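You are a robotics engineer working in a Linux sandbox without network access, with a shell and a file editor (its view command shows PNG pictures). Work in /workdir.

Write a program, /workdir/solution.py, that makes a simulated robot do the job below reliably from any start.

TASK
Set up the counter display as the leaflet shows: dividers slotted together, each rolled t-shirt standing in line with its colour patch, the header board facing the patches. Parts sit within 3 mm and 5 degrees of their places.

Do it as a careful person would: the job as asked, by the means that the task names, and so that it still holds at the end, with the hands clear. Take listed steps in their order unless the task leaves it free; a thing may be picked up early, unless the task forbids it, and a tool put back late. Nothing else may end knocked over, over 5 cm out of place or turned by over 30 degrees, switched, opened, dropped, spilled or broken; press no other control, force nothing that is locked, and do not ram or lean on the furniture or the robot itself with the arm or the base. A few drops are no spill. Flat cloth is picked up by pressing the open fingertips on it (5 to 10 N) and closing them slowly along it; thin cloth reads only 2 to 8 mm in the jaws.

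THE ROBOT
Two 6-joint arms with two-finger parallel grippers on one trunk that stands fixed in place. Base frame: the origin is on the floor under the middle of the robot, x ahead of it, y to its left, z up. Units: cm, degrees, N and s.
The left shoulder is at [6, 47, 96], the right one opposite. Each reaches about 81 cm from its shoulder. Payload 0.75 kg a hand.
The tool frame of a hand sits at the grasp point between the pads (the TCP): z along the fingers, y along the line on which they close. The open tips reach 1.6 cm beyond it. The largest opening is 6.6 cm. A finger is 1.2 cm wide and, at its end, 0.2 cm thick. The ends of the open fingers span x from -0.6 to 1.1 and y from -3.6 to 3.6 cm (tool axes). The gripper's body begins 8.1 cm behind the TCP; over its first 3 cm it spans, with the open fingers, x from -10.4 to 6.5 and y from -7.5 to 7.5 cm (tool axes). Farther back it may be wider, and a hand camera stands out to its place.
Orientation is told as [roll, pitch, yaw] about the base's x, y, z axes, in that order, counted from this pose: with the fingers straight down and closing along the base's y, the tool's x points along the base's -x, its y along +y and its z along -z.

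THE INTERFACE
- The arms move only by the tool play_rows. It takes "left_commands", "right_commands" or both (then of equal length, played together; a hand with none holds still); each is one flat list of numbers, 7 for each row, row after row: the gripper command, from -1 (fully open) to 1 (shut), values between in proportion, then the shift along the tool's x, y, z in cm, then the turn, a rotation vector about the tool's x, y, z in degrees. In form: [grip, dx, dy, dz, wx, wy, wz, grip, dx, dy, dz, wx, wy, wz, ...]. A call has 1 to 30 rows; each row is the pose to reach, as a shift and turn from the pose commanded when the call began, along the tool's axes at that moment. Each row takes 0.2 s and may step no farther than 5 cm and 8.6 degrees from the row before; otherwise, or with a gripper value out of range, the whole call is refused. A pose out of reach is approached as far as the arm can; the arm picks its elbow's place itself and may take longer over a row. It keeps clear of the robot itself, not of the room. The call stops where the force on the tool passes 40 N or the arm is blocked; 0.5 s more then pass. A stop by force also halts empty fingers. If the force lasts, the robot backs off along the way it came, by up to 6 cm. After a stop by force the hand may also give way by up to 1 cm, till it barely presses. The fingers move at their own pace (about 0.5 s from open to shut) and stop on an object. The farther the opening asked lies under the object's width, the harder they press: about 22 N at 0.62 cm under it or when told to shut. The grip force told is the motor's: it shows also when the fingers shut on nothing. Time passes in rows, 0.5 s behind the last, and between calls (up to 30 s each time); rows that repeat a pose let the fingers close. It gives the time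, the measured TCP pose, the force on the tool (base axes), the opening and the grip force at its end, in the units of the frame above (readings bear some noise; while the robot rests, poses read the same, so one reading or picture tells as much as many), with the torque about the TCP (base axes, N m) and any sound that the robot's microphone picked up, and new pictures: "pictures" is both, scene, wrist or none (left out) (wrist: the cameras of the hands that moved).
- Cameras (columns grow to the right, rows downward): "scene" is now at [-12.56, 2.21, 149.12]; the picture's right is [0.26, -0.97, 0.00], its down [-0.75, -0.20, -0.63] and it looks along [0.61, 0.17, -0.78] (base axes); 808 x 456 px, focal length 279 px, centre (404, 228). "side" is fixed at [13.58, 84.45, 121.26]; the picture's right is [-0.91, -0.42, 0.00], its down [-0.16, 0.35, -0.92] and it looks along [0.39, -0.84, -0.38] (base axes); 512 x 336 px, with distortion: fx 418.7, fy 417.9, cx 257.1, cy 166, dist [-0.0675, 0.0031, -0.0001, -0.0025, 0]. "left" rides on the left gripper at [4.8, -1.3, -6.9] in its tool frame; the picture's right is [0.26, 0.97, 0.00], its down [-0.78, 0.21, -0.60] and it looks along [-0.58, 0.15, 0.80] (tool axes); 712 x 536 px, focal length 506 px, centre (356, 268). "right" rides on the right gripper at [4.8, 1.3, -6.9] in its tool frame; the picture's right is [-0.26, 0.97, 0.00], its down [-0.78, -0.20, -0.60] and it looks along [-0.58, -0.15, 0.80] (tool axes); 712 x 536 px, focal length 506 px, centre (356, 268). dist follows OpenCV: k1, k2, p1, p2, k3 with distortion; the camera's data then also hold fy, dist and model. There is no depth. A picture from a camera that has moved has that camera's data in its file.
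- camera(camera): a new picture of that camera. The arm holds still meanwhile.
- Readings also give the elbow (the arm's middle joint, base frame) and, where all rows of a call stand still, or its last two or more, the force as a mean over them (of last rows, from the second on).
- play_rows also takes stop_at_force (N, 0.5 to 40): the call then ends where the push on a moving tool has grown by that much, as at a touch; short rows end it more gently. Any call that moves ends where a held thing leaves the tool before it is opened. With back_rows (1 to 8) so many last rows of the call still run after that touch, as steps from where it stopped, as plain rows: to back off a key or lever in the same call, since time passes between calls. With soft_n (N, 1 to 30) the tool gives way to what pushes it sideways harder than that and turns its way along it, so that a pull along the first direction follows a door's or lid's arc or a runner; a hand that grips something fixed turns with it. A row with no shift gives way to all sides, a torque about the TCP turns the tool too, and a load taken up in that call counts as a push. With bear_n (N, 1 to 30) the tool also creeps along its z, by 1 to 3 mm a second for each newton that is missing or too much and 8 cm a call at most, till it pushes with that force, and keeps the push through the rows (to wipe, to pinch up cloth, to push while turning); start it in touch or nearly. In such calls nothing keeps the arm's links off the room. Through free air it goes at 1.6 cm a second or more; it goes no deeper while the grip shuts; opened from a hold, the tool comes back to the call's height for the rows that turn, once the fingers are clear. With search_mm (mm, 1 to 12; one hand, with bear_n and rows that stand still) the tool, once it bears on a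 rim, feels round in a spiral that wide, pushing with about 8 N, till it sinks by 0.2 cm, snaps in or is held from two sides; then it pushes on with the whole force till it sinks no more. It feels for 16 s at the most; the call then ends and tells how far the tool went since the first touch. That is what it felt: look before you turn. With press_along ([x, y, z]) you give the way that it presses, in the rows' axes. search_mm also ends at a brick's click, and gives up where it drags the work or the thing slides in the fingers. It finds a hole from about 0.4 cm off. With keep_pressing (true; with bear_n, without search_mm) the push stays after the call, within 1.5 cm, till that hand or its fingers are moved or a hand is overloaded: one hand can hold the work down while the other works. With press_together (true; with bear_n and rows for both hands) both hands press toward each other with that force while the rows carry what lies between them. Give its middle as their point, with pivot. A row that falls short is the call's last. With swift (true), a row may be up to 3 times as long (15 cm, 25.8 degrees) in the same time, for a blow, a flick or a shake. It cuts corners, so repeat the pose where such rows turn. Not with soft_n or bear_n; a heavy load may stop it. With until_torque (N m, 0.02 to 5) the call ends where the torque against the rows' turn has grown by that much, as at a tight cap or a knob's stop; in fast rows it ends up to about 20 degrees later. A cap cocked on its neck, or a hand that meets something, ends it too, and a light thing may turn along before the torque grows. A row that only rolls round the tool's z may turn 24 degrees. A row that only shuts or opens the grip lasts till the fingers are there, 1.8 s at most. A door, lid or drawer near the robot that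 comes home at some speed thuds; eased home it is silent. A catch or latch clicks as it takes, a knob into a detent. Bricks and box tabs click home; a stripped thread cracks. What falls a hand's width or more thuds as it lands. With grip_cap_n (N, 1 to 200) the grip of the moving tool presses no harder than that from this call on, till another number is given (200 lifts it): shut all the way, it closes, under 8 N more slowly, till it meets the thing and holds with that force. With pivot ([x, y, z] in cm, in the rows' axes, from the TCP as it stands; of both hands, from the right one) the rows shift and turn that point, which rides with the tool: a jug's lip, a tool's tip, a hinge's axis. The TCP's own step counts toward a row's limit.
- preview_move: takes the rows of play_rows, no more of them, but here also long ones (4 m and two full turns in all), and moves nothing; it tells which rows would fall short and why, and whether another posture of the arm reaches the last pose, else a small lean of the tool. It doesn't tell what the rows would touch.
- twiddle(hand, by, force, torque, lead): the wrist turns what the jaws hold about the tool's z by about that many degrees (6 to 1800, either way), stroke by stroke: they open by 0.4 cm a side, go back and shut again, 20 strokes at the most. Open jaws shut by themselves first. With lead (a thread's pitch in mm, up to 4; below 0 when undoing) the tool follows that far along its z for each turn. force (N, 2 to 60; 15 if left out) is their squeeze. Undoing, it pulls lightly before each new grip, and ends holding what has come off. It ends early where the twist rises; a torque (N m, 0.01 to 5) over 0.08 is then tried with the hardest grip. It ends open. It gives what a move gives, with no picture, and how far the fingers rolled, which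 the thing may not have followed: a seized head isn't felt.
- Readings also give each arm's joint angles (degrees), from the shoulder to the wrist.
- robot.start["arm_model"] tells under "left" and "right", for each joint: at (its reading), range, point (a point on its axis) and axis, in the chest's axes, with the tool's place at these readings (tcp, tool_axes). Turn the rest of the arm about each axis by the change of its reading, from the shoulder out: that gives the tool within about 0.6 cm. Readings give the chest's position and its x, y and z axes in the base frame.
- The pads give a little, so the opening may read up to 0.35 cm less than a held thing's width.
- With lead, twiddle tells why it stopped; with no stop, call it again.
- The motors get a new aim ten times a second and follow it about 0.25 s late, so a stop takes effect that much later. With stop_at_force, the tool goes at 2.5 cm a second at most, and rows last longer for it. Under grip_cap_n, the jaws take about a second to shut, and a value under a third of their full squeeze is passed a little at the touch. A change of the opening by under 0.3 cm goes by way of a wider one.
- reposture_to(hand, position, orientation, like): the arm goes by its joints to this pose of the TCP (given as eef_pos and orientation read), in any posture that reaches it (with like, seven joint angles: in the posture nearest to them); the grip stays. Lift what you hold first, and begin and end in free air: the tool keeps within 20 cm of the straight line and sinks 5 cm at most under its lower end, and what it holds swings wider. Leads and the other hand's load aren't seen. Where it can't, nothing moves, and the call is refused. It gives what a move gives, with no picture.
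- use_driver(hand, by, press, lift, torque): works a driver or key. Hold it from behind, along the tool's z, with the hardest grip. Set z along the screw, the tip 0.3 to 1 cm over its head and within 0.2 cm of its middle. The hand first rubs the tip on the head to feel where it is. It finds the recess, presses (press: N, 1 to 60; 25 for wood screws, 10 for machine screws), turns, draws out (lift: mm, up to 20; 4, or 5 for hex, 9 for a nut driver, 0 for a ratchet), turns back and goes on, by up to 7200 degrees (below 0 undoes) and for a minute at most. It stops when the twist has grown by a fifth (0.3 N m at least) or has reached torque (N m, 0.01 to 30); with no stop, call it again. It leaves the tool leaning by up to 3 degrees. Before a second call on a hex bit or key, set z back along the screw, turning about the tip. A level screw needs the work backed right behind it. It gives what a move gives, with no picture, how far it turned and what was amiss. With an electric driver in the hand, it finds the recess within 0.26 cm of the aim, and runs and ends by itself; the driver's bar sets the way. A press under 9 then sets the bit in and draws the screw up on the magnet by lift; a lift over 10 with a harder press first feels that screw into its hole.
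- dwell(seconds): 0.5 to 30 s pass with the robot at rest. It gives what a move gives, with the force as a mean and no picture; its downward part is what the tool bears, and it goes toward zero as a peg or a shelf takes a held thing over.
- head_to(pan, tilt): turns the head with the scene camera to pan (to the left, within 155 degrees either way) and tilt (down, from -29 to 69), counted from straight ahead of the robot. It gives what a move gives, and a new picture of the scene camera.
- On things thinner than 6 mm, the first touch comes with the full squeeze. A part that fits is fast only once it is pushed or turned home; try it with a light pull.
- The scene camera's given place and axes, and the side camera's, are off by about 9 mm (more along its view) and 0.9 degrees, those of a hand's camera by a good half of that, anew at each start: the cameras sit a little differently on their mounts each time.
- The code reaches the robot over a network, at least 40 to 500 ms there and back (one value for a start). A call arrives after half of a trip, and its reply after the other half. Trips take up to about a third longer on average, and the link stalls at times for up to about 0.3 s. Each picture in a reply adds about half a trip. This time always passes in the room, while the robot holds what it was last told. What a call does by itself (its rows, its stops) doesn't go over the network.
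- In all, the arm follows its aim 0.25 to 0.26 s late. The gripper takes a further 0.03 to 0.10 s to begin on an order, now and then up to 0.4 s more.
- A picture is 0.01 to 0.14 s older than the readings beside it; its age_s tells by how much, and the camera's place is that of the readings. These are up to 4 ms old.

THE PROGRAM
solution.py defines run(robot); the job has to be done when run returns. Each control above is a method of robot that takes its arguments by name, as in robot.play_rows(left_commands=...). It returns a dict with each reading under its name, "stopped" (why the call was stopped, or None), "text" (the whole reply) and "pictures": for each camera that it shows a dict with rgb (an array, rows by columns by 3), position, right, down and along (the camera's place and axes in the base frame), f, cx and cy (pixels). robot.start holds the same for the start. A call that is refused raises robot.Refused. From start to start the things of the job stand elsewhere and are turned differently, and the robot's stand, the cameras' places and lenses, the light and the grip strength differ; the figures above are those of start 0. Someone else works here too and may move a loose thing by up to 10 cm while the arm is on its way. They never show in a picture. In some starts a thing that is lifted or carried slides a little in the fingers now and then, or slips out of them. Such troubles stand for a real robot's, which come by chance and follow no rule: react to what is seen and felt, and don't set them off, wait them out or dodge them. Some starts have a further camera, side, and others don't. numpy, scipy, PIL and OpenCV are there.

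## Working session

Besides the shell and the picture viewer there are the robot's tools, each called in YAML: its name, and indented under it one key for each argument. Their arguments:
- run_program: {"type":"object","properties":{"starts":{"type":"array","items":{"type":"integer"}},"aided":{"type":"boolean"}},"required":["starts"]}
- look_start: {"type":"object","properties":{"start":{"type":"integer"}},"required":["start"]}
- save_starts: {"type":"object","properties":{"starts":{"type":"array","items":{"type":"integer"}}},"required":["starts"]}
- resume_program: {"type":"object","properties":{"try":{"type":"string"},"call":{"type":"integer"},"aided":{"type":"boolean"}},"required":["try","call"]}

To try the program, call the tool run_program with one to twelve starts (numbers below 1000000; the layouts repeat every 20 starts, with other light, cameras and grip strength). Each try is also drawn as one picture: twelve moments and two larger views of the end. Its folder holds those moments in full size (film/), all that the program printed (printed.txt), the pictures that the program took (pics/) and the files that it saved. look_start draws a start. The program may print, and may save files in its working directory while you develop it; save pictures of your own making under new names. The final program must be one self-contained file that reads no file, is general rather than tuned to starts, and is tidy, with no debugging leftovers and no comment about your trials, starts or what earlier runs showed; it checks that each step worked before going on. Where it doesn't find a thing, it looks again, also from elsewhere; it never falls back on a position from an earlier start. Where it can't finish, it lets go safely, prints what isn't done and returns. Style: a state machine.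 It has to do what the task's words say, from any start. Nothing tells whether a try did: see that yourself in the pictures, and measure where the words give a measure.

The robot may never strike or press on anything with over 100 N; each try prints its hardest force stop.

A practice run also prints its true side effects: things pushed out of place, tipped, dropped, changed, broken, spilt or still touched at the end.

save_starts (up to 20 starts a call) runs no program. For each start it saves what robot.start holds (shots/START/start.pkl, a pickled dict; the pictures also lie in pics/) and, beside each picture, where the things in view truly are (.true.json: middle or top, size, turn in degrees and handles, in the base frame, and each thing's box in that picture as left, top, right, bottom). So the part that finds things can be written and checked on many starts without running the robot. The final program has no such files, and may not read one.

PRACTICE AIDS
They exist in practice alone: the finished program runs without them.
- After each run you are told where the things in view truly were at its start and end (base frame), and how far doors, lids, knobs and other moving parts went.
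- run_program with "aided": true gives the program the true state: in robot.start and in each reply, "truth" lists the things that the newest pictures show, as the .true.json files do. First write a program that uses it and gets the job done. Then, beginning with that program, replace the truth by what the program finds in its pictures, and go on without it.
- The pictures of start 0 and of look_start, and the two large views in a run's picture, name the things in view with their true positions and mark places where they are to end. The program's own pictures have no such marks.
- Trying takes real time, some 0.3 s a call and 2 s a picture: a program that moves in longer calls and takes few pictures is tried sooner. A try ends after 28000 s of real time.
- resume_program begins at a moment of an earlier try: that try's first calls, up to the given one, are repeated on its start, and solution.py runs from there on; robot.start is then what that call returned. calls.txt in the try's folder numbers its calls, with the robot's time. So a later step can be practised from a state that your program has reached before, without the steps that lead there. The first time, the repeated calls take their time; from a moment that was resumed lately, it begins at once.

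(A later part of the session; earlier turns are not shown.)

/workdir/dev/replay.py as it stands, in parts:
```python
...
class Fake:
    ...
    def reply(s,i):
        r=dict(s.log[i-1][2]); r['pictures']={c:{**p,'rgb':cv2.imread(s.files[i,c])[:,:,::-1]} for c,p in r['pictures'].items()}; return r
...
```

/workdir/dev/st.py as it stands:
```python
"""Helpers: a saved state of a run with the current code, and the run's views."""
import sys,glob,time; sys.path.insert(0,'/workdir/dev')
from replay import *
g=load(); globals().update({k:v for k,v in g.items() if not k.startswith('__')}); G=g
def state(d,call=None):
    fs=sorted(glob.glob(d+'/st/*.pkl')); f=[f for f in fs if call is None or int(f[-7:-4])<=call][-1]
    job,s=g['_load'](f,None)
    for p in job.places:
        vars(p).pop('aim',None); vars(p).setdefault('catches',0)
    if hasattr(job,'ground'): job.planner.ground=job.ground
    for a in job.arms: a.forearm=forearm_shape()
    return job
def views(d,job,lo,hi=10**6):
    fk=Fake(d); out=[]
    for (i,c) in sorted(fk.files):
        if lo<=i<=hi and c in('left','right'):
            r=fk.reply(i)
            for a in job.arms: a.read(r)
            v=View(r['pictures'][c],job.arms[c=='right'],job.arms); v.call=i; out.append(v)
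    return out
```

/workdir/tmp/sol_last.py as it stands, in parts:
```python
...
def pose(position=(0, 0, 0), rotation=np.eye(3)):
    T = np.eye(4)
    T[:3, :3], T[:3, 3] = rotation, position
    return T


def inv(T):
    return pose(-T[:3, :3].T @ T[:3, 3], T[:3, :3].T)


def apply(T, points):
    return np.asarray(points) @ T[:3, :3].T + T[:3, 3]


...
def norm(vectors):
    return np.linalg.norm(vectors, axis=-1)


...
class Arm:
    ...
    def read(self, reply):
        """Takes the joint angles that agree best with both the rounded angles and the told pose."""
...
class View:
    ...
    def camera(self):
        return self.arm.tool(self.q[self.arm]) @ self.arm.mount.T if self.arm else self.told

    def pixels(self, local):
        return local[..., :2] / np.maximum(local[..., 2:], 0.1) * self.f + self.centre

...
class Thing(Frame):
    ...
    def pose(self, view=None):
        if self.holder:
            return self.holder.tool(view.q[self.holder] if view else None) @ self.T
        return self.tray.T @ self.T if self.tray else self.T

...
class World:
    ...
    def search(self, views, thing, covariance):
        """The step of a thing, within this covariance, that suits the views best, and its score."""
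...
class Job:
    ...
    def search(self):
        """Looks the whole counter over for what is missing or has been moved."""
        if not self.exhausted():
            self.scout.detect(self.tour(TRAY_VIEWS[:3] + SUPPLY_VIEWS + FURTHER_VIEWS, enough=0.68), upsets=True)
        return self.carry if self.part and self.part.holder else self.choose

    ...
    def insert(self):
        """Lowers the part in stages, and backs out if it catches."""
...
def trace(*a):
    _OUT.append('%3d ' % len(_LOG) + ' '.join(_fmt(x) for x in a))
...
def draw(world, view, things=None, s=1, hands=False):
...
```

run_program:
  starts: [65,66,67,68,69,70,71,72,73,74,75,76]

```text
start 65: the program ran to its end; ended at 2009 s after 497 calls; force stops 0; side effects: none; picture: runs/017_start65/film.png
truly, at the start (base frame, cm): long divider middle [43.7, 33.0, 78.0], turned -90.0 degrees; long divider middle [59.3, 33.0, 78.0], turned -90.0 degrees; short divider middle [38.5, 33.0, 78.0], turned -90.0 degrees; short divider middle [48.9, 33.0, 78.0], turned -90.0 degrees; short divider middle [54.1, 33.0, 78.0], turned -90.0 degrees; header board middle [64.5, 33.0, 83.4], turned -90.0 degrees; rolled pink t-shirt middle [61.5, -29.1, 79.7], turned -115.0 degrees; rolled pink t-shirt middle [61.5, -13.5, 79.7], turned -90.0 degrees; rolled pink t-shirt middle [61.5, -21.3, 79.7], turned -65.0 degrees; rolled yellow t-shirt middle [61.5, -36.9, 79.7], turned -40.0 degrees; rolled yellow t-shirt middle [41.5, -13.5, 79.7], turned -140.0 degrees; rolled yellow t-shirt middle [51.5, -29.1, 79.7], turned -115.0 degrees; rolled green t-shirt middle [41.5, -36.9, 79.7], turned -90.0 degrees; rolled green t-shirt middle [41.5, -29.1, 79.7], turned -65.0 degrees; rolled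 green t-shirt middle [51.5, -36.9, 79.7], turned -40.0 degrees; rolled blue t-shirt middle [41.5, -21.3, 79.7], turned -140.0 degrees
truly, at the end (base frame, cm): long divider middle [53.9, 4.0, 78.6], turned -90.0 degrees; long divider middle [48.7, 4.0, 78.6], turned -90.0 degrees; short divider middle [51.3, 9.3, 78.6], turned 0.0 degrees; short divider middle [51.3, 4.0, 78.6], turned 0.0 degrees; short divider middle [51.3, -1.4, 78.6], turned 0.0 degrees; header board middle [59.3, 4.1, 84.0], turned -90.0 degrees; rolled pink t-shirt middle [56.4, 11.9, 80.3], turned -71.0 degrees; rolled pink t-shirt middle [45.8, 12.0, 80.3], turned -110.0 degrees; rolled pink t-shirt middle [51.2, 11.9, 80.3], turned -18.0 degrees; rolled yellow t-shirt middle [51.3, 6.7, 80.3], turned -40.0 degrees; rolled yellow t-shirt middle [56.5, 6.7, 80.3], turned -159.0 degrees; rolled yellow t-shirt middle [45.9, 6.8, 80.3], turned -145.0 degrees; rolled green t-shirt middle [45.8, 1.4, 80.3], turned 0.0 degrees; rolled green t-shirt middle [51.3, 1.4, 80.3], turned -105.0 degrees; rolled green t-shirt middle [56.5, 1.4, 80.3], turned -60.0 degrees; rolled blue t-shirt middle [46.0, -3.8, 80.3], turned -80.0 degrees
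t-shirt at (5.1, 2.6) in the tray: stopped in row 10 (left hand): the held thing left the tool; the commanded pose is now the measured one
calls 497 done 18 cpu 742

start 66: the program ran to its end; ended at 2127 s after 499 calls; force stops 0; side effects: none; picture: runs/017_start66/film.png
truly, at the start (base frame, cm): long divider middle [43.7, 33.0, 78.0], turned -90.0 degrees; long divider middle [59.3, 33.0, 78.0], turned -90.0 degrees; short divider middle [38.5, 33.0, 78.0], turned -90.0 degrees; short divider middle [48.9, 33.0, 78.0], turned -90.0 degrees; short divider middle [54.1, 33.0, 78.0], turned -90.0 degrees; header board middle [64.5, 33.0, 83.4], turned -90.0 degrees; rolled pink t-shirt middle [61.5, -29.1, 79.7], turned -115.0 degrees; rolled pink t-shirt middle [61.5, -13.5, 79.7], turned -90.0 degrees; rolled pink t-shirt middle [61.5, -21.3, 79.7], turned -65.0 degrees; rolled yellow t-shirt middle [61.5, -36.9, 79.7], turned -40.0 degrees; rolled yellow t-shirt middle [41.5, -13.5, 79.7], turned -140.0 degrees; rolled yellow t-shirt middle [51.5, -29.1, 79.7], turned -115.0 degrees; rolled green t-shirt middle [41.5, -36.9, 79.7], turned -90.0 degrees; rolled green t-shirt middle [41.5, -29.1, 79.7], turned -65.0 degrees; rolled green t-shirt middle [51.5, -36.9, 79.7], turned -40.0 degrees; rolled blue t-shirt middle [41.5, -21.3, 79.7], turned -140.0 degrees
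truly, at the end (base frame, cm): long divider middle [53.8, 4.1, 78.6], turned -90.0 degrees; long divider middle [48.5, 4.1, 78.6], turned -90.0 degrees; short divider middle [51.2, -1.2, 78.6], turned 0.0 degrees; short divider middle [51.1, 9.4, 78.6], turned 0.0 degrees; short divider middle [51.2, 4.0, 78.6], turned 0.0 degrees; header board middle [59.2, 4.2, 84.0], turned -90.0 degrees; rolled pink t-shirt middle [56.5, 12.0, 80.3], turned -74.0 degrees; rolled pink t-shirt middle [45.9, 12.0, 80.3], turned -109.0 degrees; rolled pink t-shirt middle [51.2, 12.0, 80.3], turned -24.0 degrees; rolled yellow t-shirt middle [51.3, 6.8, 80.3], turned -59.0 degrees; rolled yellow t-shirt middle [56.3, 6.7, 80.3], turned -159.0 degrees; rolled yellow t-shirt middle [45.8, 6.5, 80.3], turned -144.0 degrees; rolled green t-shirt middle [45.9, 1.4, 80.3], turned 0.0 degrees; rolled green t-shirt middle [51.2, 1.5, 80.3], turned -104.0 degrees; rolled green t-shirt middle [56.4, 1.3, 80.3], turned -49.0 degrees; rolled blue t-shirt middle [46.1, -3.9, 80.3], turned -89.0 degrees
t-shirt at (5.1, 7.9) in the tray: it is 0.23 cm and 0.8 degrees off
t-shirt at (5.1, -2.6) in the tray: it is 0.26 cm and 0.8 degrees off
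calls 499 done 18 cpu 722

start 67: the program ran to its end; ended at 1866 s after 459 calls; force stops 0; side effects: none; picture: runs/017_start67/film.png
truly, at the start (base frame, cm): long divider middle [43.7, 33.0, 78.0], turned -90.0 degrees; long divider middle [59.3, 33.0, 78.0], turned -90.0 degrees; short divider middle [38.5, 33.0, 78.0], turned -90.0 degrees; short divider middle [48.9, 33.0, 78.0], turned -90.0 degrees; short divider middle [54.1, 33.0, 78.0], turned -90.0 degrees; header board middle [64.5, 33.0, 83.4], turned -90.0 degrees; rolled pink t-shirt middle [61.5, -29.1, 79.7], turned -115.0 degrees; rolled pink t-shirt middle [61.5, -13.5, 79.7], turned -90.0 degrees; rolled pink t-shirt middle [61.5, -21.3, 79.7], turned -65.0 degrees; rolled yellow t-shirt middle [61.5, -36.9, 79.7], turned -40.0 degrees; rolled yellow t-shirt middle [41.5, -13.5, 79.7], turned -140.0 degrees; rolled yellow t-shirt middle [51.5, -29.1, 79.7], turned -115.0 degrees; rolled green t-shirt middle [41.5, -36.9, 79.7], turned -90.0 degrees; rolled green t-shirt middle [41.5, -29.1, 79.7], turned -65.0 degrees; rolled green t-shirt middle [51.5, -36.9, 79.7], turned -40.0 degrees; rolled blue t-shirt middle [41.5, -21.3, 79.7], turned -140.0 degrees
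truly, at the end (base frame, cm): long divider middle [53.9, 4.1, 78.6], turned -90.0 degrees; long divider middle [48.6, 4.1, 78.6], turned -90.0 degrees; short divider middle [51.2, 9.4, 78.6], turned 0.0 degrees; short divider middle [51.2, 4.1, 78.6], turned 0.0 degrees; short divider middle [51.2, -1.3, 78.6], turned 0.0 degrees; header board middle [59.2, 4.2, 84.0], turned -90.0 degrees; rolled pink t-shirt middle [56.5, 11.9, 80.3], turned -95.0 degrees; rolled pink t-shirt middle [45.9, 12.1, 80.3], turned -115.0 degrees; rolled pink t-shirt middle [51.3, 11.9, 80.3], turned -18.0 degrees; rolled yellow t-shirt middle [51.3, 6.6, 80.3], turned -50.0 degrees; rolled yellow t-shirt middle [56.4, 6.6, 80.3], turned -160.0 degrees; rolled yellow t-shirt middle [46.0, 6.7, 80.3], turned -149.0 degrees; rolled green t-shirt middle [45.9, 1.3, 80.3], turned 0.0 degrees; rolled green t-shirt middle [51.3, 1.5, 80.3], turned -95.0 degrees; rolled green t-shirt middle [56.6, 1.3, 80.3], turned -47.0 degrees; rolled blue t-shirt middle [46.0, -3.9, 80.3], turned -80.0 degrees
calls 459 done 18 cpu 699

start 68: the program ran to its end; ended at 1859 s after 467 calls; force stops 0; side effects: none; picture: runs/017_start68/film.png
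truly, at the start (base frame, cm): long divider middle [43.7, 33.0, 78.0], turned -90.0 degrees; long divider middle [59.3, 33.0, 78.0], turned -90.0 degrees; short divider middle [38.5, 33.0, 78.0], turned -90.0 degrees; short divider middle [48.9, 33.0, 78.0], turned -90.0 degrees; short divider middle [54.1, 33.0, 78.0], turned -90.0 degrees; header board middle [64.5, 33.0, 83.4], turned -90.0 degrees; rolled pink t-shirt middle [61.5, -29.1, 79.7], turned -115.0 degrees; rolled pink t-shirt middle [61.5, -13.5, 79.7], turned -90.0 degrees; rolled pink t-shirt middle [61.5, -21.3, 79.7], turned -65.0 degrees; rolled yellow t-shirt middle [61.5, -36.9, 79.7], turned -40.0 degrees; rolled yellow t-shirt middle [41.5, -13.5, 79.7], turned -140.0 degrees; rolled yellow t-shirt middle [51.5, -29.1, 79.7], turned -115.0 degrees; rolled green t-shirt middle [41.5, -36.9, 79.7], turned -90.0 degrees; rolled green t-shirt middle [41.5, -29.1, 79.7], turned -65.0 degrees; rolled green t-shirt middle [51.5, -36.9, 79.7], turned -40.0 degrees; rolled blue t-shirt middle [41.5, -21.3, 79.7], turned -140.0 degrees
truly, at the end (base frame, cm): long divider middle [54.0, 4.1, 78.6], turned -90.0 degrees; long divider middle [48.7, 4.1, 78.6], turned -90.0 degrees; short divider middle [51.3, -1.3, 78.6], turned 0.0 degrees; short divider middle [51.3, 9.4, 78.6], turned 0.0 degrees; short divider middle [51.3, 4.0, 78.6], turned 0.0 degrees; header board middle [59.3, 4.1, 84.0], turned -90.0 degrees; rolled pink t-shirt middle [56.6, 11.9, 80.3], turned -85.0 degrees; rolled pink t-shirt middle [46.0, 12.1, 80.3], turned -109.0 degrees; rolled pink t-shirt middle [51.3, 12.0, 80.3], turned -24.0 degrees; rolled yellow t-shirt middle [51.2, 6.6, 80.3], turned -49.0 degrees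; rolled yellow t-shirt middle [56.6, 6.7, 80.3], turned -160.0 degrees; rolled yellow t-shirt middle [46.1, 6.7, 80.3], turned -122.0 degrees; rolled green t-shirt middle [46.0, 1.4, 80.3], turned -9.0 degrees; rolled green t-shirt middle [51.3, 1.3, 80.3], turned -94.0 degrees; rolled green t-shirt middle [56.4, 1.4, 80.3], turned -59.0 degrees; rolled blue t-shirt middle [46.1, -3.9, 80.3], turned -169.0 degrees
calls 467 done 18 cpu 675

start 69: the program ran to its end; ended at 2102 s after 512 calls; force stops 0; side effects: none; picture: runs/017_start69/film.png
truly, at the start (base frame, cm): long divider middle [43.7, 33.0, 78.0], turned -90.0 degrees; long divider middle [59.3, 33.0, 78.0], turned -90.0 degrees; short divider middle [38.5, 33.0, 78.0], turned -90.0 degrees; short divider middle [48.9, 33.0, 78.0], turned -90.0 degrees; short divider middle [54.1, 33.0, 78.0], turned -90.0 degrees; header board middle [64.5, 33.0, 83.4], turned -90.0 degrees; rolled pink t-shirt middle [61.5, -29.1, 79.7], turned -115.0 degrees; rolled pink t-shirt middle [61.5, -13.5, 79.7], turned -90.0 degrees; rolled pink t-shirt middle [61.5, -21.3, 79.7], turned -65.0 degrees; rolled yellow t-shirt middle [61.5, -36.9, 79.7], turned -40.0 degrees; rolled yellow t-shirt middle [41.5, -13.5, 79.7], turned -140.0 degrees; rolled yellow t-shirt middle [51.5, -29.1, 79.7], turned -115.0 degrees; rolled green t-shirt middle [41.5, -36.9, 79.7], turned -90.0 degrees; rolled green t-shirt middle [41.5, -29.1, 79.7], turned -65.0 degrees; rolled green t-shirt middle [51.5, -36.9, 79.7], turned -40.0 degrees; rolled blue t-shirt middle [41.5, -21.3, 79.7], turned -140.0 degrees
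truly, at the end (base frame, cm): long divider middle [53.8, 4.1, 78.6], turned -90.0 degrees; long divider middle [48.6, 4.1, 78.6], turned -90.0 degrees; short divider middle [51.2, 9.3, 78.6], turned 0.0 degrees; short divider middle [51.2, 4.1, 78.6], turned 0.0 degrees; short divider middle [51.2, -1.3, 78.6], turned -1.0 degrees; header board middle [59.2, 4.1, 84.0], turned -90.0 degrees; rolled pink t-shirt middle [56.4, 12.0, 80.3], turned -65.0 degrees; rolled pink t-shirt middle [46.0, 12.0, 80.3], turned -110.0 degrees; rolled pink t-shirt middle [51.2, 12.0, 80.3], turned -15.0 degrees; rolled yellow t-shirt middle [51.4, 6.7, 80.3], turned -50.0 degrees; rolled yellow t-shirt middle [56.5, 6.9, 80.3], turned -160.0 degrees; rolled yellow t-shirt middle [45.9, 6.6, 80.3], turned -145.0 degrees; rolled green t-shirt middle [46.0, 1.4, 80.3], turned 0.0 degrees; rolled green t-shirt middle [51.2, 1.3, 80.3], turned -105.0 degrees; rolled green t-shirt middle [56.4, 1.2, 80.3], turned -70.0 degrees; rolled blue t-shirt middle [45.9, -3.9, 80.3], turned -90.0 degrees
t-shirt at (5.1, -2.6) in the tray: it is 0.23 cm and 0.8 degrees off
t-shirt at (5.1, -2.6) in the tray: it is 0.26 cm and 0.9 degrees off
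t-shirt at (5.1, -2.6) in the tray: no part is found that can be brought there
calls 512 done 18 cpu 755

start 70: the program ran to its end; ended at 1980 s after 493 calls; force stops 0; side effects: none; picture: runs/017_start70/film.png
truly, at the start (base frame, cm): long divider middle [43.7, 33.0, 78.0], turned -90.0 degrees; long divider middle [59.3, 33.0, 78.0], turned -90.0 degrees; short divider middle [38.5, 33.0, 78.0], turned -90.0 degrees; short divider middle [48.9, 33.0, 78.0], turned -90.0 degrees; short divider middle [54.1, 33.0, 78.0], turned -90.0 degrees; header board middle [64.5, 33.0, 83.4], turned -90.0 degrees; rolled pink t-shirt middle [61.5, -29.1, 79.7], turned -115.0 degrees; rolled pink t-shirt middle [61.5, -13.5, 79.7], turned -90.0 degrees; rolled pink t-shirt middle [61.5, -21.3, 79.7], turned -65.0 degrees; rolled yellow t-shirt middle [61.5, -36.9, 79.7], turned -40.0 degrees; rolled yellow t-shirt middle [41.5, -13.5, 79.7], turned -140.0 degrees; rolled yellow t-shirt middle [51.5, -29.1, 79.7], turned -115.0 degrees; rolled green t-shirt middle [41.5, -36.9, 79.7], turned -90.0 degrees; rolled green t-shirt middle [41.5, -29.1, 79.7], turned -65.0 degrees; rolled green t-shirt middle [51.5, -36.9, 79.7], turned -40.0 degrees; rolled blue t-shirt middle [41.5, -21.3, 79.7], turned -140.0 degrees
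truly, at the end (base frame, cm): long divider middle [53.9, 4.0, 78.6], turned -90.0 degrees; long divider middle [48.7, 4.0, 78.6], turned -90.0 degrees; short divider middle [51.3, 9.3, 78.6], turned 0.0 degrees; short divider middle [51.3, 4.0, 78.6], turned 0.0 degrees; short divider middle [51.3, -1.4, 78.6], turned 0.0 degrees; header board middle [59.3, 4.1, 84.0], turned -90.0 degrees; rolled pink t-shirt middle [56.6, 11.9, 80.3], turned -95.0 degrees; rolled pink t-shirt middle [46.0, 11.9, 80.3], turned -110.0 degrees; rolled pink t-shirt middle [51.3, 12.0, 80.3], turned -25.0 degrees; rolled yellow t-shirt middle [51.3, 6.7, 80.3], turned -50.0 degrees; rolled yellow t-shirt middle [56.6, 6.7, 80.3], turned -160.0 degrees; rolled yellow t-shirt middle [45.8, 6.6, 80.3], turned -145.0 degrees; rolled green t-shirt middle [51.5, 1.4, 80.3], turned -120.0 degrees; rolled green t-shirt middle [46.0, 1.4, 80.3], turned -95.0 degrees; rolled green t-shirt middle [56.3, 1.3, 80.3], turned -89.0 degrees; rolled blue t-shirt middle [46.0, -3.9, 80.3], turned -179.0 degrees
short divider at (-0.2, 0.0) in the tray: the part catches on its way in
t-shirt at (5.1, -2.6) in the tray: it is 0.34 cm and 0.8 degrees off
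calls 493 done 18 cpu 685

start 71: the program ran to its end; ended at 1967 s after 466 calls; force stops 0; side effects: none; picture: runs/017_start71/film.png
truly, at the start (base frame, cm): long divider middle [43.7, 33.0, 78.0], turned -90.0 degrees; long divider middle [59.3, 33.0, 78.0], turned -90.0 degrees; short divider middle [38.5, 33.0, 78.0], turned -90.0 degrees; short divider middle [48.9, 33.0, 78.0], turned -90.0 degrees; short divider middle [54.1, 33.0, 78.0], turned -90.0 degrees; header board middle [64.5, 33.0, 83.4], turned -90.0 degrees; rolled pink t-shirt middle [61.5, -29.1, 79.7], turned -115.0 degrees; rolled pink t-shirt middle [61.5, -13.5, 79.7], turned -90.0 degrees; rolled pink t-shirt middle [61.5, -21.3, 79.7], turned -65.0 degrees; rolled yellow t-shirt middle [61.5, -36.9, 79.7], turned -40.0 degrees; rolled yellow t-shirt middle [41.5, -13.5, 79.7], turned -140.0 degrees; rolled yellow t-shirt middle [51.5, -29.1, 79.7], turned -115.0 degrees; rolled green t-shirt middle [41.5, -36.9, 79.7], turned -90.0 degrees; rolled green t-shirt middle [41.5, -29.1, 79.7], turned -65.0 degrees; rolled green t-shirt middle [51.5, -36.9, 79.7], turned -40.0 degrees; rolled blue t-shirt middle [41.5, -21.3, 79.7], turned -140.0 degrees
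truly, at the end (base frame, cm): long divider middle [53.8, 4.2, 78.6], turned -90.0 degrees; long divider middle [48.5, 4.1, 78.6], turned -90.0 degrees; short divider middle [51.1, -1.2, 78.6], turned 1.0 degrees; short divider middle [51.1, 9.5, 78.6], turned 0.0 degrees; short divider middle [51.1, 4.2, 78.6], turned 0.0 degrees; header board middle [59.1, 4.2, 84.0], turned -90.0 degrees; rolled pink t-shirt middle [56.4, 12.1, 80.3], turned -95.0 degrees; rolled pink t-shirt middle [45.8, 12.1, 80.3], turned -109.0 degrees; rolled pink t-shirt middle [51.0, 12.1, 80.3], turned -14.0 degrees; rolled yellow t-shirt middle [51.1, 6.8, 80.3], turned -59.0 degrees; rolled yellow t-shirt middle [56.5, 6.8, 80.3], turned -159.0 degrees; rolled yellow t-shirt middle [45.7, 6.7, 80.3], turned -144.0 degrees; rolled green t-shirt middle [45.9, 1.4, 80.3], turned 0.0 degrees; rolled green t-shirt middle [51.2, 1.5, 80.3], turned -104.0 degrees; rolled green t-shirt middle [56.5, 1.6, 80.3], turned -59.0 degrees; rolled blue t-shirt middle [45.9, -3.8, 80.3], turned -89.0 degrees
calls 466 done 18 cpu 675

start 72: the program ran to its end; ended at 2190 s after 497 calls; force stops 0; side effects: none; picture: runs/017_start72/film.png
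truly, at the start (base frame, cm): long divider middle [43.7, 33.0, 78.0], turned -90.0 degrees; long divider middle [59.3, 33.0, 78.0], turned -90.0 degrees; short divider middle [38.5, 33.0, 78.0], turned -90.0 degrees; short divider middle [48.9, 33.0, 78.0], turned -90.0 degrees; short divider middle [54.1, 33.0, 78.0], turned -90.0 degrees; header board middle [64.5, 33.0, 83.4], turned -90.0 degrees; rolled pink t-shirt middle [61.5, -29.1, 79.7], turned -115.0 degrees; rolled pink t-shirt middle [61.5, -13.5, 79.7], turned -90.0 degrees; rolled pink t-shirt middle [61.5, -21.3, 79.7], turned -65.0 degrees; rolled yellow t-shirt middle [61.5, -36.9, 79.7], turned -40.0 degrees; rolled yellow t-shirt middle [41.5, -13.5, 79.7], turned -140.0 degrees; rolled yellow t-shirt middle [51.5, -29.1, 79.7], turned -115.0 degrees; rolled green t-shirt middle [41.5, -36.9, 79.7], turned -90.0 degrees; rolled green t-shirt middle [41.5, -29.1, 79.7], turned -65.0 degrees; rolled green t-shirt middle [51.5, -36.9, 79.7], turned -40.0 degrees; rolled blue t-shirt middle [41.5, -21.3, 79.7], turned -140.0 degrees
truly, at the end (base frame, cm): long divider middle [53.9, 4.0, 78.6], turned -90.0 degrees; long divider middle [48.6, 4.0, 78.6], turned -90.0 degrees; short divider middle [51.3, 4.0, 78.6], turned 0.0 degrees; short divider middle [51.3, 9.3, 78.6], turned 0.0 degrees; short divider middle [51.2, -1.4, 78.6], turned 0.0 degrees; header board middle [59.3, 4.1, 84.0], turned -90.0 degrees; rolled pink t-shirt middle [56.5, 11.9, 80.3], turned -65.0 degrees; rolled pink t-shirt middle [45.8, 12.0, 80.3], turned -110.0 degrees; rolled pink t-shirt middle [51.3, 12.0, 80.3], turned -9.0 degrees; rolled yellow t-shirt middle [51.2, 6.6, 80.3], turned -41.0 degrees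; rolled yellow t-shirt middle [56.7, 6.7, 80.3], turned -160.0 degrees; rolled yellow t-shirt middle [45.9, 6.7, 80.3], turned -148.0 degrees; rolled green t-shirt middle [46.1, 1.3, 80.3], turned -120.0 degrees; rolled green t-shirt middle [51.2, 1.4, 80.3], turned -96.0 degrees; rolled green t-shirt middle [56.4, 1.5, 80.3], turned -60.0 degrees; rolled blue t-shirt middle [46.1, -4.0, 80.3], turned 179.0 degrees
t-shirt at (-0.2, -2.6) in the tray: stopped in row 10 (right hand): the held thing left the tool; the commanded pose is now the measured one
calls 497 done 18 cpu 772

start 73: the program ran to its end; ended at 2018 s after 470 calls; force stops 0; side effects: none; picture: runs/017_start73/film.png
truly, at the start (base frame, cm): long divider middle [43.7, 33.0, 78.0], turned -90.0 degrees; long divider middle [59.3, 33.0, 78.0], turned -90.0 degrees; short divider middle [38.5, 33.0, 78.0], turned -90.0 degrees; short divider middle [48.9, 33.0, 78.0], turned -90.0 degrees; short divider middle [54.1, 33.0, 78.0], turned -90.0 degrees; header board middle [64.5, 33.0, 83.4], turned -90.0 degrees; rolled pink t-shirt middle [61.5, -29.1, 79.7], turned -115.0 degrees; rolled pink t-shirt middle [61.5, -13.5, 79.7], turned -90.0 degrees; rolled pink t-shirt middle [61.5, -21.3, 79.7], turned -65.0 degrees; rolled yellow t-shirt middle [61.5, -36.9, 79.7], turned -40.0 degrees; rolled yellow t-shirt middle [41.5, -13.5, 79.7], turned -140.0 degrees; rolled yellow t-shirt middle [51.5, -29.1, 79.7], turned -115.0 degrees; rolled green t-shirt middle [41.5, -36.9, 79.7], turned -90.0 degrees; rolled green t-shirt middle [41.5, -29.1, 79.7], turned -65.0 degrees; rolled green t-shirt middle [51.5, -36.9, 79.7], turned -40.0 degrees; rolled blue t-shirt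 middle [41.5, -21.3, 79.7], turned -140.0 degrees
truly, at the end (base frame, cm): long divider middle [53.9, 3.9, 78.6], turned -90.0 degrees; long divider middle [48.7, 4.0, 78.6], turned -90.0 degrees; short divider middle [51.3, -1.4, 78.6], turned 0.0 degrees; short divider middle [51.3, 9.3, 78.6], turned 0.0 degrees; short divider middle [51.3, 4.0, 78.6], turned 0.0 degrees; header board middle [59.3, 4.1, 84.0], turned -90.0 degrees; rolled pink t-shirt middle [56.6, 11.9, 80.3], turned -85.0 degrees; rolled pink t-shirt middle [46.0, 12.0, 80.3], turned -110.0 degrees; rolled pink t-shirt middle [51.4, 12.0, 80.3], turned -15.0 degrees; rolled yellow t-shirt middle [51.3, 6.8, 80.3], turned -61.0 degrees; rolled yellow t-shirt middle [56.6, 6.6, 80.3], turned -160.0 degrees; rolled yellow t-shirt middle [45.9, 6.7, 80.3], turned -145.0 degrees; rolled green t-shirt middle [45.9, 1.4, 80.3], turned 0.0 degrees; rolled green t-shirt middle [51.3, 1.3, 80.3], turned -95.0 degrees; rolled green t-shirt middle [56.6, 1.4, 80.3], turned -60.0 degrees; rolled blue t-shirt middle [46.1, -3.8, 80.3], turned -80.0 degrees
calls 470 done 18 cpu 702

start 74: the program ran to its end; ended at 2113 s after 517 calls; force stops 0; side effects: none; picture: runs/017_start74/film.png
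truly, at the start (base frame, cm): long divider middle [43.7, 33.0, 78.0], turned -90.0 degrees; long divider middle [59.3, 33.0, 78.0], turned -90.0 degrees; short divider middle [38.5, 33.0, 78.0], turned -90.0 degrees; short divider middle [48.9, 33.0, 78.0], turned -90.0 degrees; short divider middle [54.1, 33.0, 78.0], turned -90.0 degrees; header board middle [64.5, 33.0, 83.4], turned -90.0 degrees; rolled pink t-shirt middle [61.5, -29.1, 79.7], turned -115.0 degrees; rolled pink t-shirt middle [61.5, -13.5, 79.7], turned -90.0 degrees; rolled pink t-shirt middle [61.5, -21.3, 79.7], turned -65.0 degrees; rolled yellow t-shirt middle [61.5, -36.9, 79.7], turned -40.0 degrees; rolled yellow t-shirt middle [41.5, -13.5, 79.7], turned -140.0 degrees; rolled yellow t-shirt middle [51.5, -29.1, 79.7], turned -115.0 degrees; rolled green t-shirt middle [41.5, -36.9, 79.7], turned -90.0 degrees; rolled green t-shirt middle [41.5, -29.1, 79.7], turned -65.0 degrees; rolled green t-shirt middle [51.5, -36.9, 79.7], turned -40.0 degrees; rolled blue t-shirt middle [41.5, -21.3, 79.7], turned -140.0 degrees
truly, at the end (base frame, cm): long divider middle [53.9, 4.0, 78.6], turned -90.0 degrees; long divider middle [48.6, 4.0, 78.6], turned -90.0 degrees; short divider middle [51.2, 9.3, 78.6], turned 0.0 degrees; short divider middle [51.2, 4.0, 78.6], turned 0.0 degrees; short divider middle [51.2, -1.3, 78.6], turned 0.0 degrees; header board middle [59.3, 4.1, 84.0], turned -90.0 degrees; rolled pink t-shirt middle [56.4, 12.0, 80.3], turned -95.0 degrees; rolled pink t-shirt middle [45.9, 12.0, 80.3], turned -35.0 degrees; rolled pink t-shirt middle [51.2, 12.0, 80.3], turned -24.0 degrees; rolled yellow t-shirt middle [51.2, 6.7, 80.3], turned -49.0 degrees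; rolled yellow t-shirt middle [56.5, 6.7, 80.3], turned -159.0 degrees; rolled yellow t-shirt middle [45.9, 6.8, 80.3], turned -134.0 degrees; rolled green t-shirt middle [51.3, 1.4, 80.3], turned -124.0 degrees; rolled green t-shirt middle [45.8, 1.4, 80.3], turned -84.0 degrees; rolled green t-shirt middle [56.5, 1.3, 80.3], turned -69.0 degrees; rolled blue t-shirt middle [46.0, -3.9, 80.3], turned -159.0 degrees
t-shirt at (-5.5, 7.9) in the tray: stopped in row 14 (right hand): the held thing left the tool; the commanded pose is now the measured one
calls 517 done 18 cpu 796

start 75: the program ran to its end; ended at 2373 s after 554 calls; force stops 0; side effects: none; picture: runs/017_start75/film.png
truly, at the start (base frame, cm): long divider middle [43.7, 33.0, 78.0], turned -90.0 degrees; long divider middle [59.3, 33.0, 78.0], turned -90.0 degrees; short divider middle [38.5, 33.0, 78.0], turned -90.0 degrees; short divider middle [48.9, 33.0, 78.0], turned -90.0 degrees; short divider middle [54.1, 33.0, 78.0], turned -90.0 degrees; header board middle [64.5, 33.0, 83.4], turned -90.0 degrees; rolled pink t-shirt middle [61.5, -29.1, 79.7], turned -115.0 degrees; rolled pink t-shirt middle [61.5, -13.5, 79.7], turned -90.0 degrees; rolled pink t-shirt middle [61.5, -21.3, 79.7], turned -65.0 degrees; rolled yellow t-shirt middle [61.5, -36.9, 79.7], turned -40.0 degrees; rolled yellow t-shirt middle [41.5, -13.5, 79.7], turned -140.0 degrees; rolled yellow t-shirt middle [51.5, -29.1, 79.7], turned -115.0 degrees; rolled green t-shirt middle [41.5, -36.9, 79.7], turned -90.0 degrees; rolled green t-shirt middle [41.5, -29.1, 79.7], turned -65.0 degrees; rolled green t-shirt middle [51.5, -36.9, 79.7], turned -40.0 degrees; rolled blue t-shirt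 middle [41.5, -21.3, 79.7], turned -140.0 degrees
truly, at the end (base frame, cm): long divider middle [53.8, 4.0, 78.6], turned -90.0 degrees; long divider middle [48.5, 4.1, 78.6], turned -90.0 degrees; short divider middle [51.2, -1.3, 78.6], turned 0.0 degrees; short divider middle [51.1, 9.4, 78.6], turned 0.0 degrees; short divider middle [51.1, 4.1, 78.6], turned 0.0 degrees; header board middle [59.2, 4.2, 84.0], turned -90.0 degrees; rolled pink t-shirt middle [56.3, 12.0, 80.3], turned -83.0 degrees; rolled pink t-shirt middle [45.7, 12.0, 80.3], turned -120.0 degrees; rolled pink t-shirt middle [51.1, 12.0, 80.3], turned -6.0 degrees; rolled yellow t-shirt middle [51.2, 6.7, 80.3], turned -39.0 degrees; rolled yellow t-shirt middle [56.4, 6.9, 80.3], turned -159.0 degrees; rolled yellow t-shirt middle [45.7, 6.8, 80.3], turned -144.0 degrees; rolled green t-shirt middle [45.9, 1.4, 80.3], turned 1.0 degrees; rolled green t-shirt middle [51.2, 1.5, 80.3], turned -106.0 degrees; rolled green t-shirt middle [56.3, 1.5, 80.3], turned -59.0 degrees; rolled blue t-shirt middle [45.9, -3.9, 80.3], turned -176.0 degrees
t-shirt at (-5.5, 7.9) in the tray: stopped in row 10 (right hand): the held thing left the tool; the commanded pose is now the measured one
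header board at (7.8, 0.0) in the tray: it is 0.26 cm and 0.8 degrees off
calls 554 done 18 cpu 875

start 76: the program ran to its end; ended at 1792 s after 450 calls; force stops 0; side effects: none; picture: runs/017_start76/film.png
truly, at the start (base frame, cm): long divider middle [43.7, 33.0, 78.0], turned -90.0 degrees; long divider middle [59.3, 33.0, 78.0], turned -90.0 degrees; short divider middle [38.5, 33.0, 78.0], turned -90.0 degrees; short divider middle [48.9, 33.0, 78.0], turned -90.0 degrees; short divider middle [54.1, 33.0, 78.0], turned -90.0 degrees; header board middle [64.5, 33.0, 83.4], turned -90.0 degrees; rolled pink t-shirt middle [61.5, -29.1, 79.7], turned -115.0 degrees; rolled pink t-shirt middle [61.5, -13.5, 79.7], turned -90.0 degrees; rolled pink t-shirt middle [61.5, -21.3, 79.7], turned -65.0 degrees; rolled yellow t-shirt middle [61.5, -36.9, 79.7], turned -40.0 degrees; rolled yellow t-shirt middle [41.5, -13.5, 79.7], turned -140.0 degrees; rolled yellow t-shirt middle [51.5, -29.1, 79.7], turned -115.0 degrees; rolled green t-shirt middle [41.5, -36.9, 79.7], turned -90.0 degrees; rolled green t-shirt middle [41.5, -29.1, 79.7], turned -65.0 degrees; rolled green t-shirt middle [51.5, -36.9, 79.7], turned -40.0 degrees; rolled blue t-shirt middle [41.5, -21.3, 79.7], turned -140.0 degrees
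truly, at the end (base frame, cm): long divider middle [53.9, 4.0, 78.6], turned -90.0 degrees; long divider middle [48.6, 4.0, 78.6], turned -90.0 degrees; short divider middle [51.3, 9.3, 78.6], turned 0.0 degrees; short divider middle [51.3, 3.9, 78.6], turned 0.0 degrees; short divider middle [51.2, -1.3, 78.6], turned 0.0 degrees; header board middle [59.3, 4.1, 84.0], turned -90.0 degrees; rolled pink t-shirt middle [56.5, 12.0, 80.3], turned -85.0 degrees; rolled pink t-shirt middle [46.0, 12.0, 80.3], turned -110.0 degrees; rolled pink t-shirt middle [51.3, 12.1, 80.3], turned -26.0 degrees; rolled yellow t-shirt middle [51.4, 6.6, 80.3], turned -61.0 degrees; rolled yellow t-shirt middle [56.6, 6.7, 80.3], turned -160.0 degrees; rolled yellow t-shirt middle [45.9, 6.7, 80.3], turned -145.0 degrees; rolled green t-shirt middle [51.4, 1.4, 80.3], turned -110.0 degrees; rolled green t-shirt middle [46.0, 1.3, 80.3], turned -95.0 degrees; rolled green t-shirt middle [56.6, 1.3, 80.3], turned -60.0 degrees; rolled blue t-shirt middle [46.1, -4.0, 80.3], turned -170.0 degrees
calls 450 done 18 cpu 673
```

```bash
cd /workdir; ls runs/017_start70; for s in $(seq 65 76); do echo -n "$s "; grep inspected runs/017_start$s/trace.txt | awk 'length>100' | tail -1 | grep -o '\[[0-9.]* ' | tr -d '[\n'; grep inspected runs/017_start$s/trace.txt | tail -1; done; grep -E "^ *[0-9]+ end" runs/017_start70/trace.txt; grep -B22 -A32 "0.34 cm" runs/017_start70/trace.txt | grep -vE "look|STAND" | cut -c1-200
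```

```text
calls.txt
film
film.png
log.pkl
ov
pics
printed.txt
solution.py
st
trace.txt
65 0.16 0.06 0.12 0.12 0.04 0.15 0.05 0.09 0.15 0.17 0.11 0.11 497 inspected [[0.13 0.67]]
66 0.16 0.14 0.14 0.09 0.15 0.21 0.19 0.07 0.03 0.14 0.09 0.17 499 inspected [[0.12 0.21]]
67 0.13 0.13 0.16 0.18 0.19 0.08 0.16 0.07 0.07 0.08 0.11 0.07 459 inspected [[0.11 0.08]]
68 0.09 0.06 0.16 0.06 0.08 0.10 0.17 0.05 0.03 0.12 0.12 0.13 467 inspected [[0.14 0.27]]
69 0.13 0.05 0.14 0.20 0.18 0.08 0.27 0.10 0.11 0.15 0.09 0.03 512 inspected [[0.11 0.25]]
70 0.13 0.05 0.04 0.12 0.07 0.12 0.22 0.21 0.05 0.14 0.03 0.11 493 inspected [[0.08 0.27]]
71 0.07 0.02 0.09 0.04 0.04 0.15 0.10 0.11 0.11 0.08 0.10 0.09 466 inspected [[0.13 0.27]]
72 0.09 0.10 0.13 0.13 0.14 0.07 0.16 0.12 0.17 0.07 0.16 0.08 497 inspected [[0.12 0.21]]
73 0.11 0.11 0.08 0.07 0.11 0.07 0.05 0.07 0.11 0.13 0.07 0.13 470 inspected [[0.10 0.07]]
74 0.08 0.04 0.09 0.07 0.06 0.10 0.13 0.11 0.16 0.19 0.12 0.08 517 inspected [[0.16 0.94]]
75 0.11 0.03 0.09 0.13 0.06 0.19 0.20 0.02 0.07 0.14 0.07 0.06 554 inspected [[0.17 0.47]]
76 0.04 0.14 0.08 0.06 0.13 0.09 0.08 0.12 0.08 0.08 0.16 0.13 450 inspected [[0.09 0.19]]
493 end tr [52.02 4.50 75.03] 0.16
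493 end lo [54.53 4.51 75.62] 0.10
493 end lo [49.24 4.48 75.62] 0.11
493 end sh [51.84 -0.85 75.60] 90.32
493 end sh [51.83 4.48 75.60] -89.80
493 end sh [51.80 9.79 75.60] 90.17
493 end t-1 [46.40 7.07 75.64] 40.07
493 end he [59.89 4.56 75.58] 0.42
493 end t-2 [46.58 1.85 75.65] 50.36
493 end t-1 [57.16 7.29 75.60] -79.81
493 end t-0 [51.87 12.44 75.62] -29.97
493 end t-0 [46.55 12.42 75.63] 50.04
493 end t-3 [57.03 -3.39 75.60] 50.35
493 end t-3 [46.64 -3.40 75.65] 40.28
493 end t-3 [51.84 -3.42 75.64] 40.21
493 end t-2 [56.93 1.81 75.60] 40.40
493 end t-1 [51.82 7.22 75.64] 50.01
493 end t-0 [57.26 12.36 75.60] -39.87
493 end t-2 [52.03 1.88 75.64] 40.16
323 seat [-0.01 0.05 0.00] 0.02
327 placed t-shirt [True True] [0.10 0.33] [-0.08 0.01 0.01 0.21 -0.25 -0.09]
327 == plan right t-2 [52.21 -36.49 75.03] -> [57.12 1.84 75.63] cost 6.31 tilt 40 grip [-0.48 0.00 8.14] yaw [70.00 40.22] str [41.33 56.93] q 29 105 55 49; 56 51 -5 34;
330   settle [0.07 -0.03 -0.03 0.08 -0.01 -0.11] [-0.06 0.13 -0.12 0.11 0.02 -0.03] [1.00 1.00 -1.00 1.00 -1.00 -1.00]
334 carry -> align t=1394 w 4.26
337   settle [-0.06 0.01 0.07 0.04 -0.04 0.08] [0.03 -0.18 0.23 0.05 -0.11 -0.08] [1.00 1.00 1.00 -1.00 -1.00 1.00]
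339 down 4.37 [True True] lag 0.13 part [-0.00 0.03 0.05 1.32 -1.58 0.17] tray [52.04 4.47 75.03] 0.23 w 4.26
341 down -0.10 [True True] lag 0.08 part [0.22 0.28 0.03 0.96 -0.88 -0.01] tray [52.04 4.46 75.03] 0.23 w 4.26
341 seat [0.22 0.28 -0.00] -0.02
342 seat [-0.18 -0.06 -0.00] -0.05
343 seat [0.03 -0.11 -0.00] -0.04
343 seat [0.03 -0.11 -0.00] -0.04
347 placed t-shirt [True True] [0.34 0.80] [-0.08 -0.28 -0.04 0.44 -0.67 0.01]
347 SETBACK t-shirt at (5.1, -2.6) in the tray it is 0.34 cm and 0.8 degrees off
347 == plan right t-2 [57.06 1.56 75.59] -> [57.14 1.83 75.63] cost 6.72 tilt 40 grip [-0.48 0.00 8.14] yaw [60.23 40.22] str [57.00 56.94] q 56 51 22 37; 56 51 -5 34;
349   settle [0.07 -0.00 -0.16 -0.10 -0.06 -0.28] [0.05 0.22 -0.14 -0.42 -0.19 0.50] [1.00 1.00 -1.00 -1.00 1.00 1.00]
352 carry -> align t=1451 w 4.24
355   settle [-0.07 0.11 0.10 -0.10 -0.22 0.16] [0.15 -0.03 -0.08 -0.25 0.03 0.04] [1.00 1.00 1.00 -1.00 -1.00 1.00]
357 down 4.37 [True True] lag 0.06 part [0.08 0.12 -0.01 0.96 -1.35 0.11] tray [52.04 4.47 75.03] 0.20 w 4.24
359 down -0.10 [True True] lag 0.27 part [0.24 0.20 0.22 0.79 -0.88 -0.06] tray [52.04 4.47 75.03] 0.21 w 4.24
359 seat [0.24 0.20 0.00] 0.17
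360 seat [-0.09 0.05 -0.00] -0.05
360 seat [-0.09 0.05 -0.00] -0.05
360 seat [-0.09 0.05 -0.00] -0.05
364 placed t-shirt [True True] [0.20 0.59] [-0.16 -0.03 -0.03 0.34 -0.48 0.24]
364 == plan right t-2 [42.18 -36.50 75.06] -> [51.84 1.81 75.63] cost 4.33 tilt 32 grip [-0.33 0.00 8.19] yaw [70.00 40.20] str [32.33 55.80] q 14 127 51 41; 51 57 -7 41;
366   settle [0.02 -0.12 -0.04 0.01 0.08 -0.10] [-0.22 0.10 -0.05 -0.04 0.08 -0.05] [1.00 1.00 -1.00 1.00 -1.00 -1.00]
370 carry -> align t=1518 w 4.26
373   settle [0.08 -0.02 0.08 -0.11 -0.19 0.26] [-0.06 0.03 -0.18 -0.01 0.08 -0.39] [-1.00 1.00 1.00 1.00 -1.00 1.00]
375 down 4.37 [True True] lag -0.04 part [0.01 0.04 -0.05 -0.22 0.21 -0.00] tray [52.04 4.47 75.03] 0.22 w 4.26
377 down -0.10 [True True] lag 0.14 part [0.07 0.12 0.14 -0.02 0.03 -0.04] tray [52.03 4.47 75.03] 0.23 w 4.26
377 seat [0.07 0.12 0.00] 0.04
378 seat [0.10 -0.13 0.00] 0.03
379 seat [0.14 0.04 0.00] 0.12
```

```bash
cd /workdir; cat > tmp/cells.py <<'E'
import re,glob,sys,collections,numpy as np
np.set_printoptions(precision=2,suppress=True,linewidth=200)
def vec(s): return np.array(s.split(),float)
D=collections.defaultdict(list)
for f in sorted(glob.glob('runs/'+sys.argv[1]+'/trace.txt')):
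    L=open(f).read().split('\n'); tray=None; cur=None
    for l in L:
        m=re.search(r'tray \[(.*?)\]',l)
        if m: tray=vec(m[1])
        if '== plan' in l:
            cur=None
            m=re.search(r'plan (\S+) t-\d \[(.*?)\] -> \[(.*?)\].*tilt (\d+)',l)
            if m:
                t=vec(m[3])-tray
                if abs(t[0])<8 and abs(t[1])<10: cur=dict(cell=(round((t[0]+.2)/5.3),round(t[1]/5.3-.5)),arm=m[1],tilt=int(m[4]),seat=[],looks=[])
        elif cur is not None:
            if ' down 4.37' in l: cur['d1']=vec(re.search(r'part \[(.*?)\]',l)[1])
            if ' down -0.10' in l: cur['d2']=vec(re.search(r'part \[(.*?)\]',l)[1])
            if ' seat [' in l: cur['seat'].append(vec(re.search(r'\[(.*?)\]',l)[1]))
            if ' placed ' in l:
                cur['p']=vec(re.findall(r'\[(.*?)\]',l)[-1]); cur['mid']=cur['p'][:2]+4.5*np.radians([cur['p'][4],-cur['p'][3]]); D[cur['cell']].append(cur); cur=None
for c in sorted(D,key=lambda c:(-c[1],-c[0])):
    v=D[c]; d1=np.array([x['d1'] for x in v]); d2=np.array([x['d2'] for x in v]); s=np.array([x['seat'][-1][:2] for x in v]); p=np.array([x['p'] for x in v]); mid=np.array([x['mid'] for x in v])
    print(c,len(v),v[0]['arm'][0],v[0]['tilt'],'tilt1',d1[:,3:5].mean(0),'d2',d2[:,:2].mean(0),d2[:,:2].std(0),'seat',s.mean(0),s.std(0),'mid',mid.mean(0),mid.std(0),'mid-seat sd',(mid-s).std(0),'tilt',p[:,3:5].mean(0),'max %.2f'%np.linalg.norm(mid,axis=1).max())
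E
python tmp/cells.py '01[47]*'
```

```text
(1, 1) 22 l 16 tilt1 [0.2  0.39] d2 [ 0.11 -0.07] [0.1  0.06] seat [ 0.01 -0.03] [0.07 0.05] mid [ 0.   -0.04] [0.1  0.05] mid-seat sd [0.05 0.03] tilt [-0.39 -0.36] max 0.21
(0, 1) 21 l 8 tilt1 [-0.28 -0.38] d2 [0.01 0.01] [0.09 0.07] seat [ 0.02 -0.  ] [0.05 0.05] mid [ 0.04 -0.01] [0.06 0.05] mid-seat sd [0.03 0.04] tilt [-0.22 -0.37] max 0.14
(-1, 1) 23 r 40 tilt1 [-0.11  0.07] d2 [0.   0.04] [0.09 0.08] seat [0.01 0.01] [0.06 0.06] mid [0.03 0.04] [0.07 0.09] mid-seat sd [0.04 0.05] tilt [0.02 0.11] max 0.24
(1, 0) 21 l 36 tilt1 [0.3  0.11] d2 [ 0.08 -0.03] [0.12 0.07] seat [ 0.02 -0.  ] [0.07 0.05] mid [0.01 0.02] [0.08 0.08] mid-seat sd [0.05 0.06] tilt [-0.33 -0.16] max 0.21
(0, 0) 22 r 36 tilt1 [-0.4   0.37] d2 [0.02 0.03] [0.09 0.11] seat [ 0.01 -0.01] [0.07 0.06] mid [0.01 0.02] [0.08 0.07] mid-seat sd [0.08 0.03] tilt [0.02 0.08] max 0.23
(-1, 0) 21 r 32 tilt1 [-0.49  0.44] d2 [0.08 0.1 ] [0.09 0.12] seat [0.   0.02] [0.06 0.05] mid [-0.03  0.03] [0.06 0.08] mid-seat sd [0.05 0.07] tilt [ 0.14 -0.07] max 0.18
(1, -1) 25 r 40 tilt1 [ 0.25 -0.28] d2 [0.11 0.08] [0.1 0.1] seat [-0.   -0.01] [0.06 0.06] mid [-0.06 -0.05] [0.09 0.12] mid-seat sd [0.08 0.08] tilt [ 0.28 -0.27] max 0.34
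(0, -1) 21 r 28 tilt1 [-0.29  0.28] d2 [0.04 0.03] [0.11 0.08] seat [ 0.01 -0.  ] [0.06 0.05] mid [0.04 0.03] [0.06 0.05] mid-seat sd [0.05 0.04] tilt [0.03 0.15] max 0.21
(-1, -1) 21 r 20 tilt1 [-0.24  0.14] d2 [0.08 0.11] [0.1  0.09] seat [0.01 0.03] [0.07 0.06] mid [0.03 0.01] [0.09 0.05] mid-seat sd [0.04 0.06] tilt [ 0.16 -0.03] max 0.17
(1, -2) 21 r 28 tilt1 [-0.15  0.11] d2 [0.04 0.06] [0.08 0.08] seat [0.02 0.02] [0.06 0.06] mid [0.01 0.06] [0.08 0.08] mid-seat sd [0.07 0.06] tilt [ 0.12 -0.02] max 0.18
(0, -2) 21 r 20 tilt1 [-0.22  0.22] d2 [0.06 0.08] [0.1  0.09] seat [0.02 0.01] [0.05 0.06] mid [0.01 0.04] [0.07 0.06] mid-seat sd [0.04 0.04] tilt [ 0.23 -0.14] max 0.16
(-1, -2) 21 r 20 tilt1 [-0.14  0.14] d2 [0.04 0.04] [0.1  0.09] seat [ 0.03 -0.  ] [0.07 0.06] mid [0.03 0.05] [0.06 0.06] mid-seat sd [0.06 0.04] tilt [ 0.21 -0.03] max 0.17
```

```bash
cd /workdir; awk '$1>=334 && $1<=347' runs/017_start70/trace.txt | grep look | cut -c1-200; cat > tmp/p4.py <<'E'
import sys; sys.path.insert(0,'dev')
from st import *
d='runs/017_start70'; job=state(d,347); vs=views(d,job,335,347)
fk=Fake(d); r=fk.reply(347)
for a in job.arms: a.read(r)
part=job.part; ims=[]
for v in vs[-2:]:
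    im=draw(job.world,v,s=3); u=v.pixels(apply(inv(v.camera()),apply(part.pose(),6*Z)))*3; u=(v.size*3-u).astype(int)
    im=cv2.copyMakeBorder(im,400,400,400,400,0); ims.append(im[u[1]:u[1]+800,u[0]+50:u[0]+750])
cv2.imwrite('tmp/m.jpg',np.hstack(ims))
E
python tmp/p4.py
```

```text
335  look 335 l cam 0.00 tr:0.91/694 t-2*:0.77/83 [0.04 -0.04 -0.08 -0.05 1.17 0.04] 0.8s
336  look 336 r cam 0.02 t-2*:0.79/62 [-0.07 0.00 0.08 -0.15 -0.20 0.13] 0.5s
339  look 339 l cam 0.00 tr:0.90/664 t-2*:0.80/55 [-0.00 -0.00 0.00 0.03 -1.89 -0.00] 1.0s
341  look 341 l cam 0.00 tr:0.91/584 t-2*:0.77/26 [-0.10 0.00 0.23 0.01 -1.04 -0.00] 0.9s
347  look 347 l cam 0.00 tr:0.91/665 t-2:0.81/47 [-0.07 -0.14 -0.03 0.85 -0.70 -0.00] 0.9s
347  look 346 r cam 0.01 tr:0.93/54 sh:0.05/21 t-2:0.92/48 [-0.03 -0.02 0.04 -0.39 -0.07 -0.00] 0.9s
```

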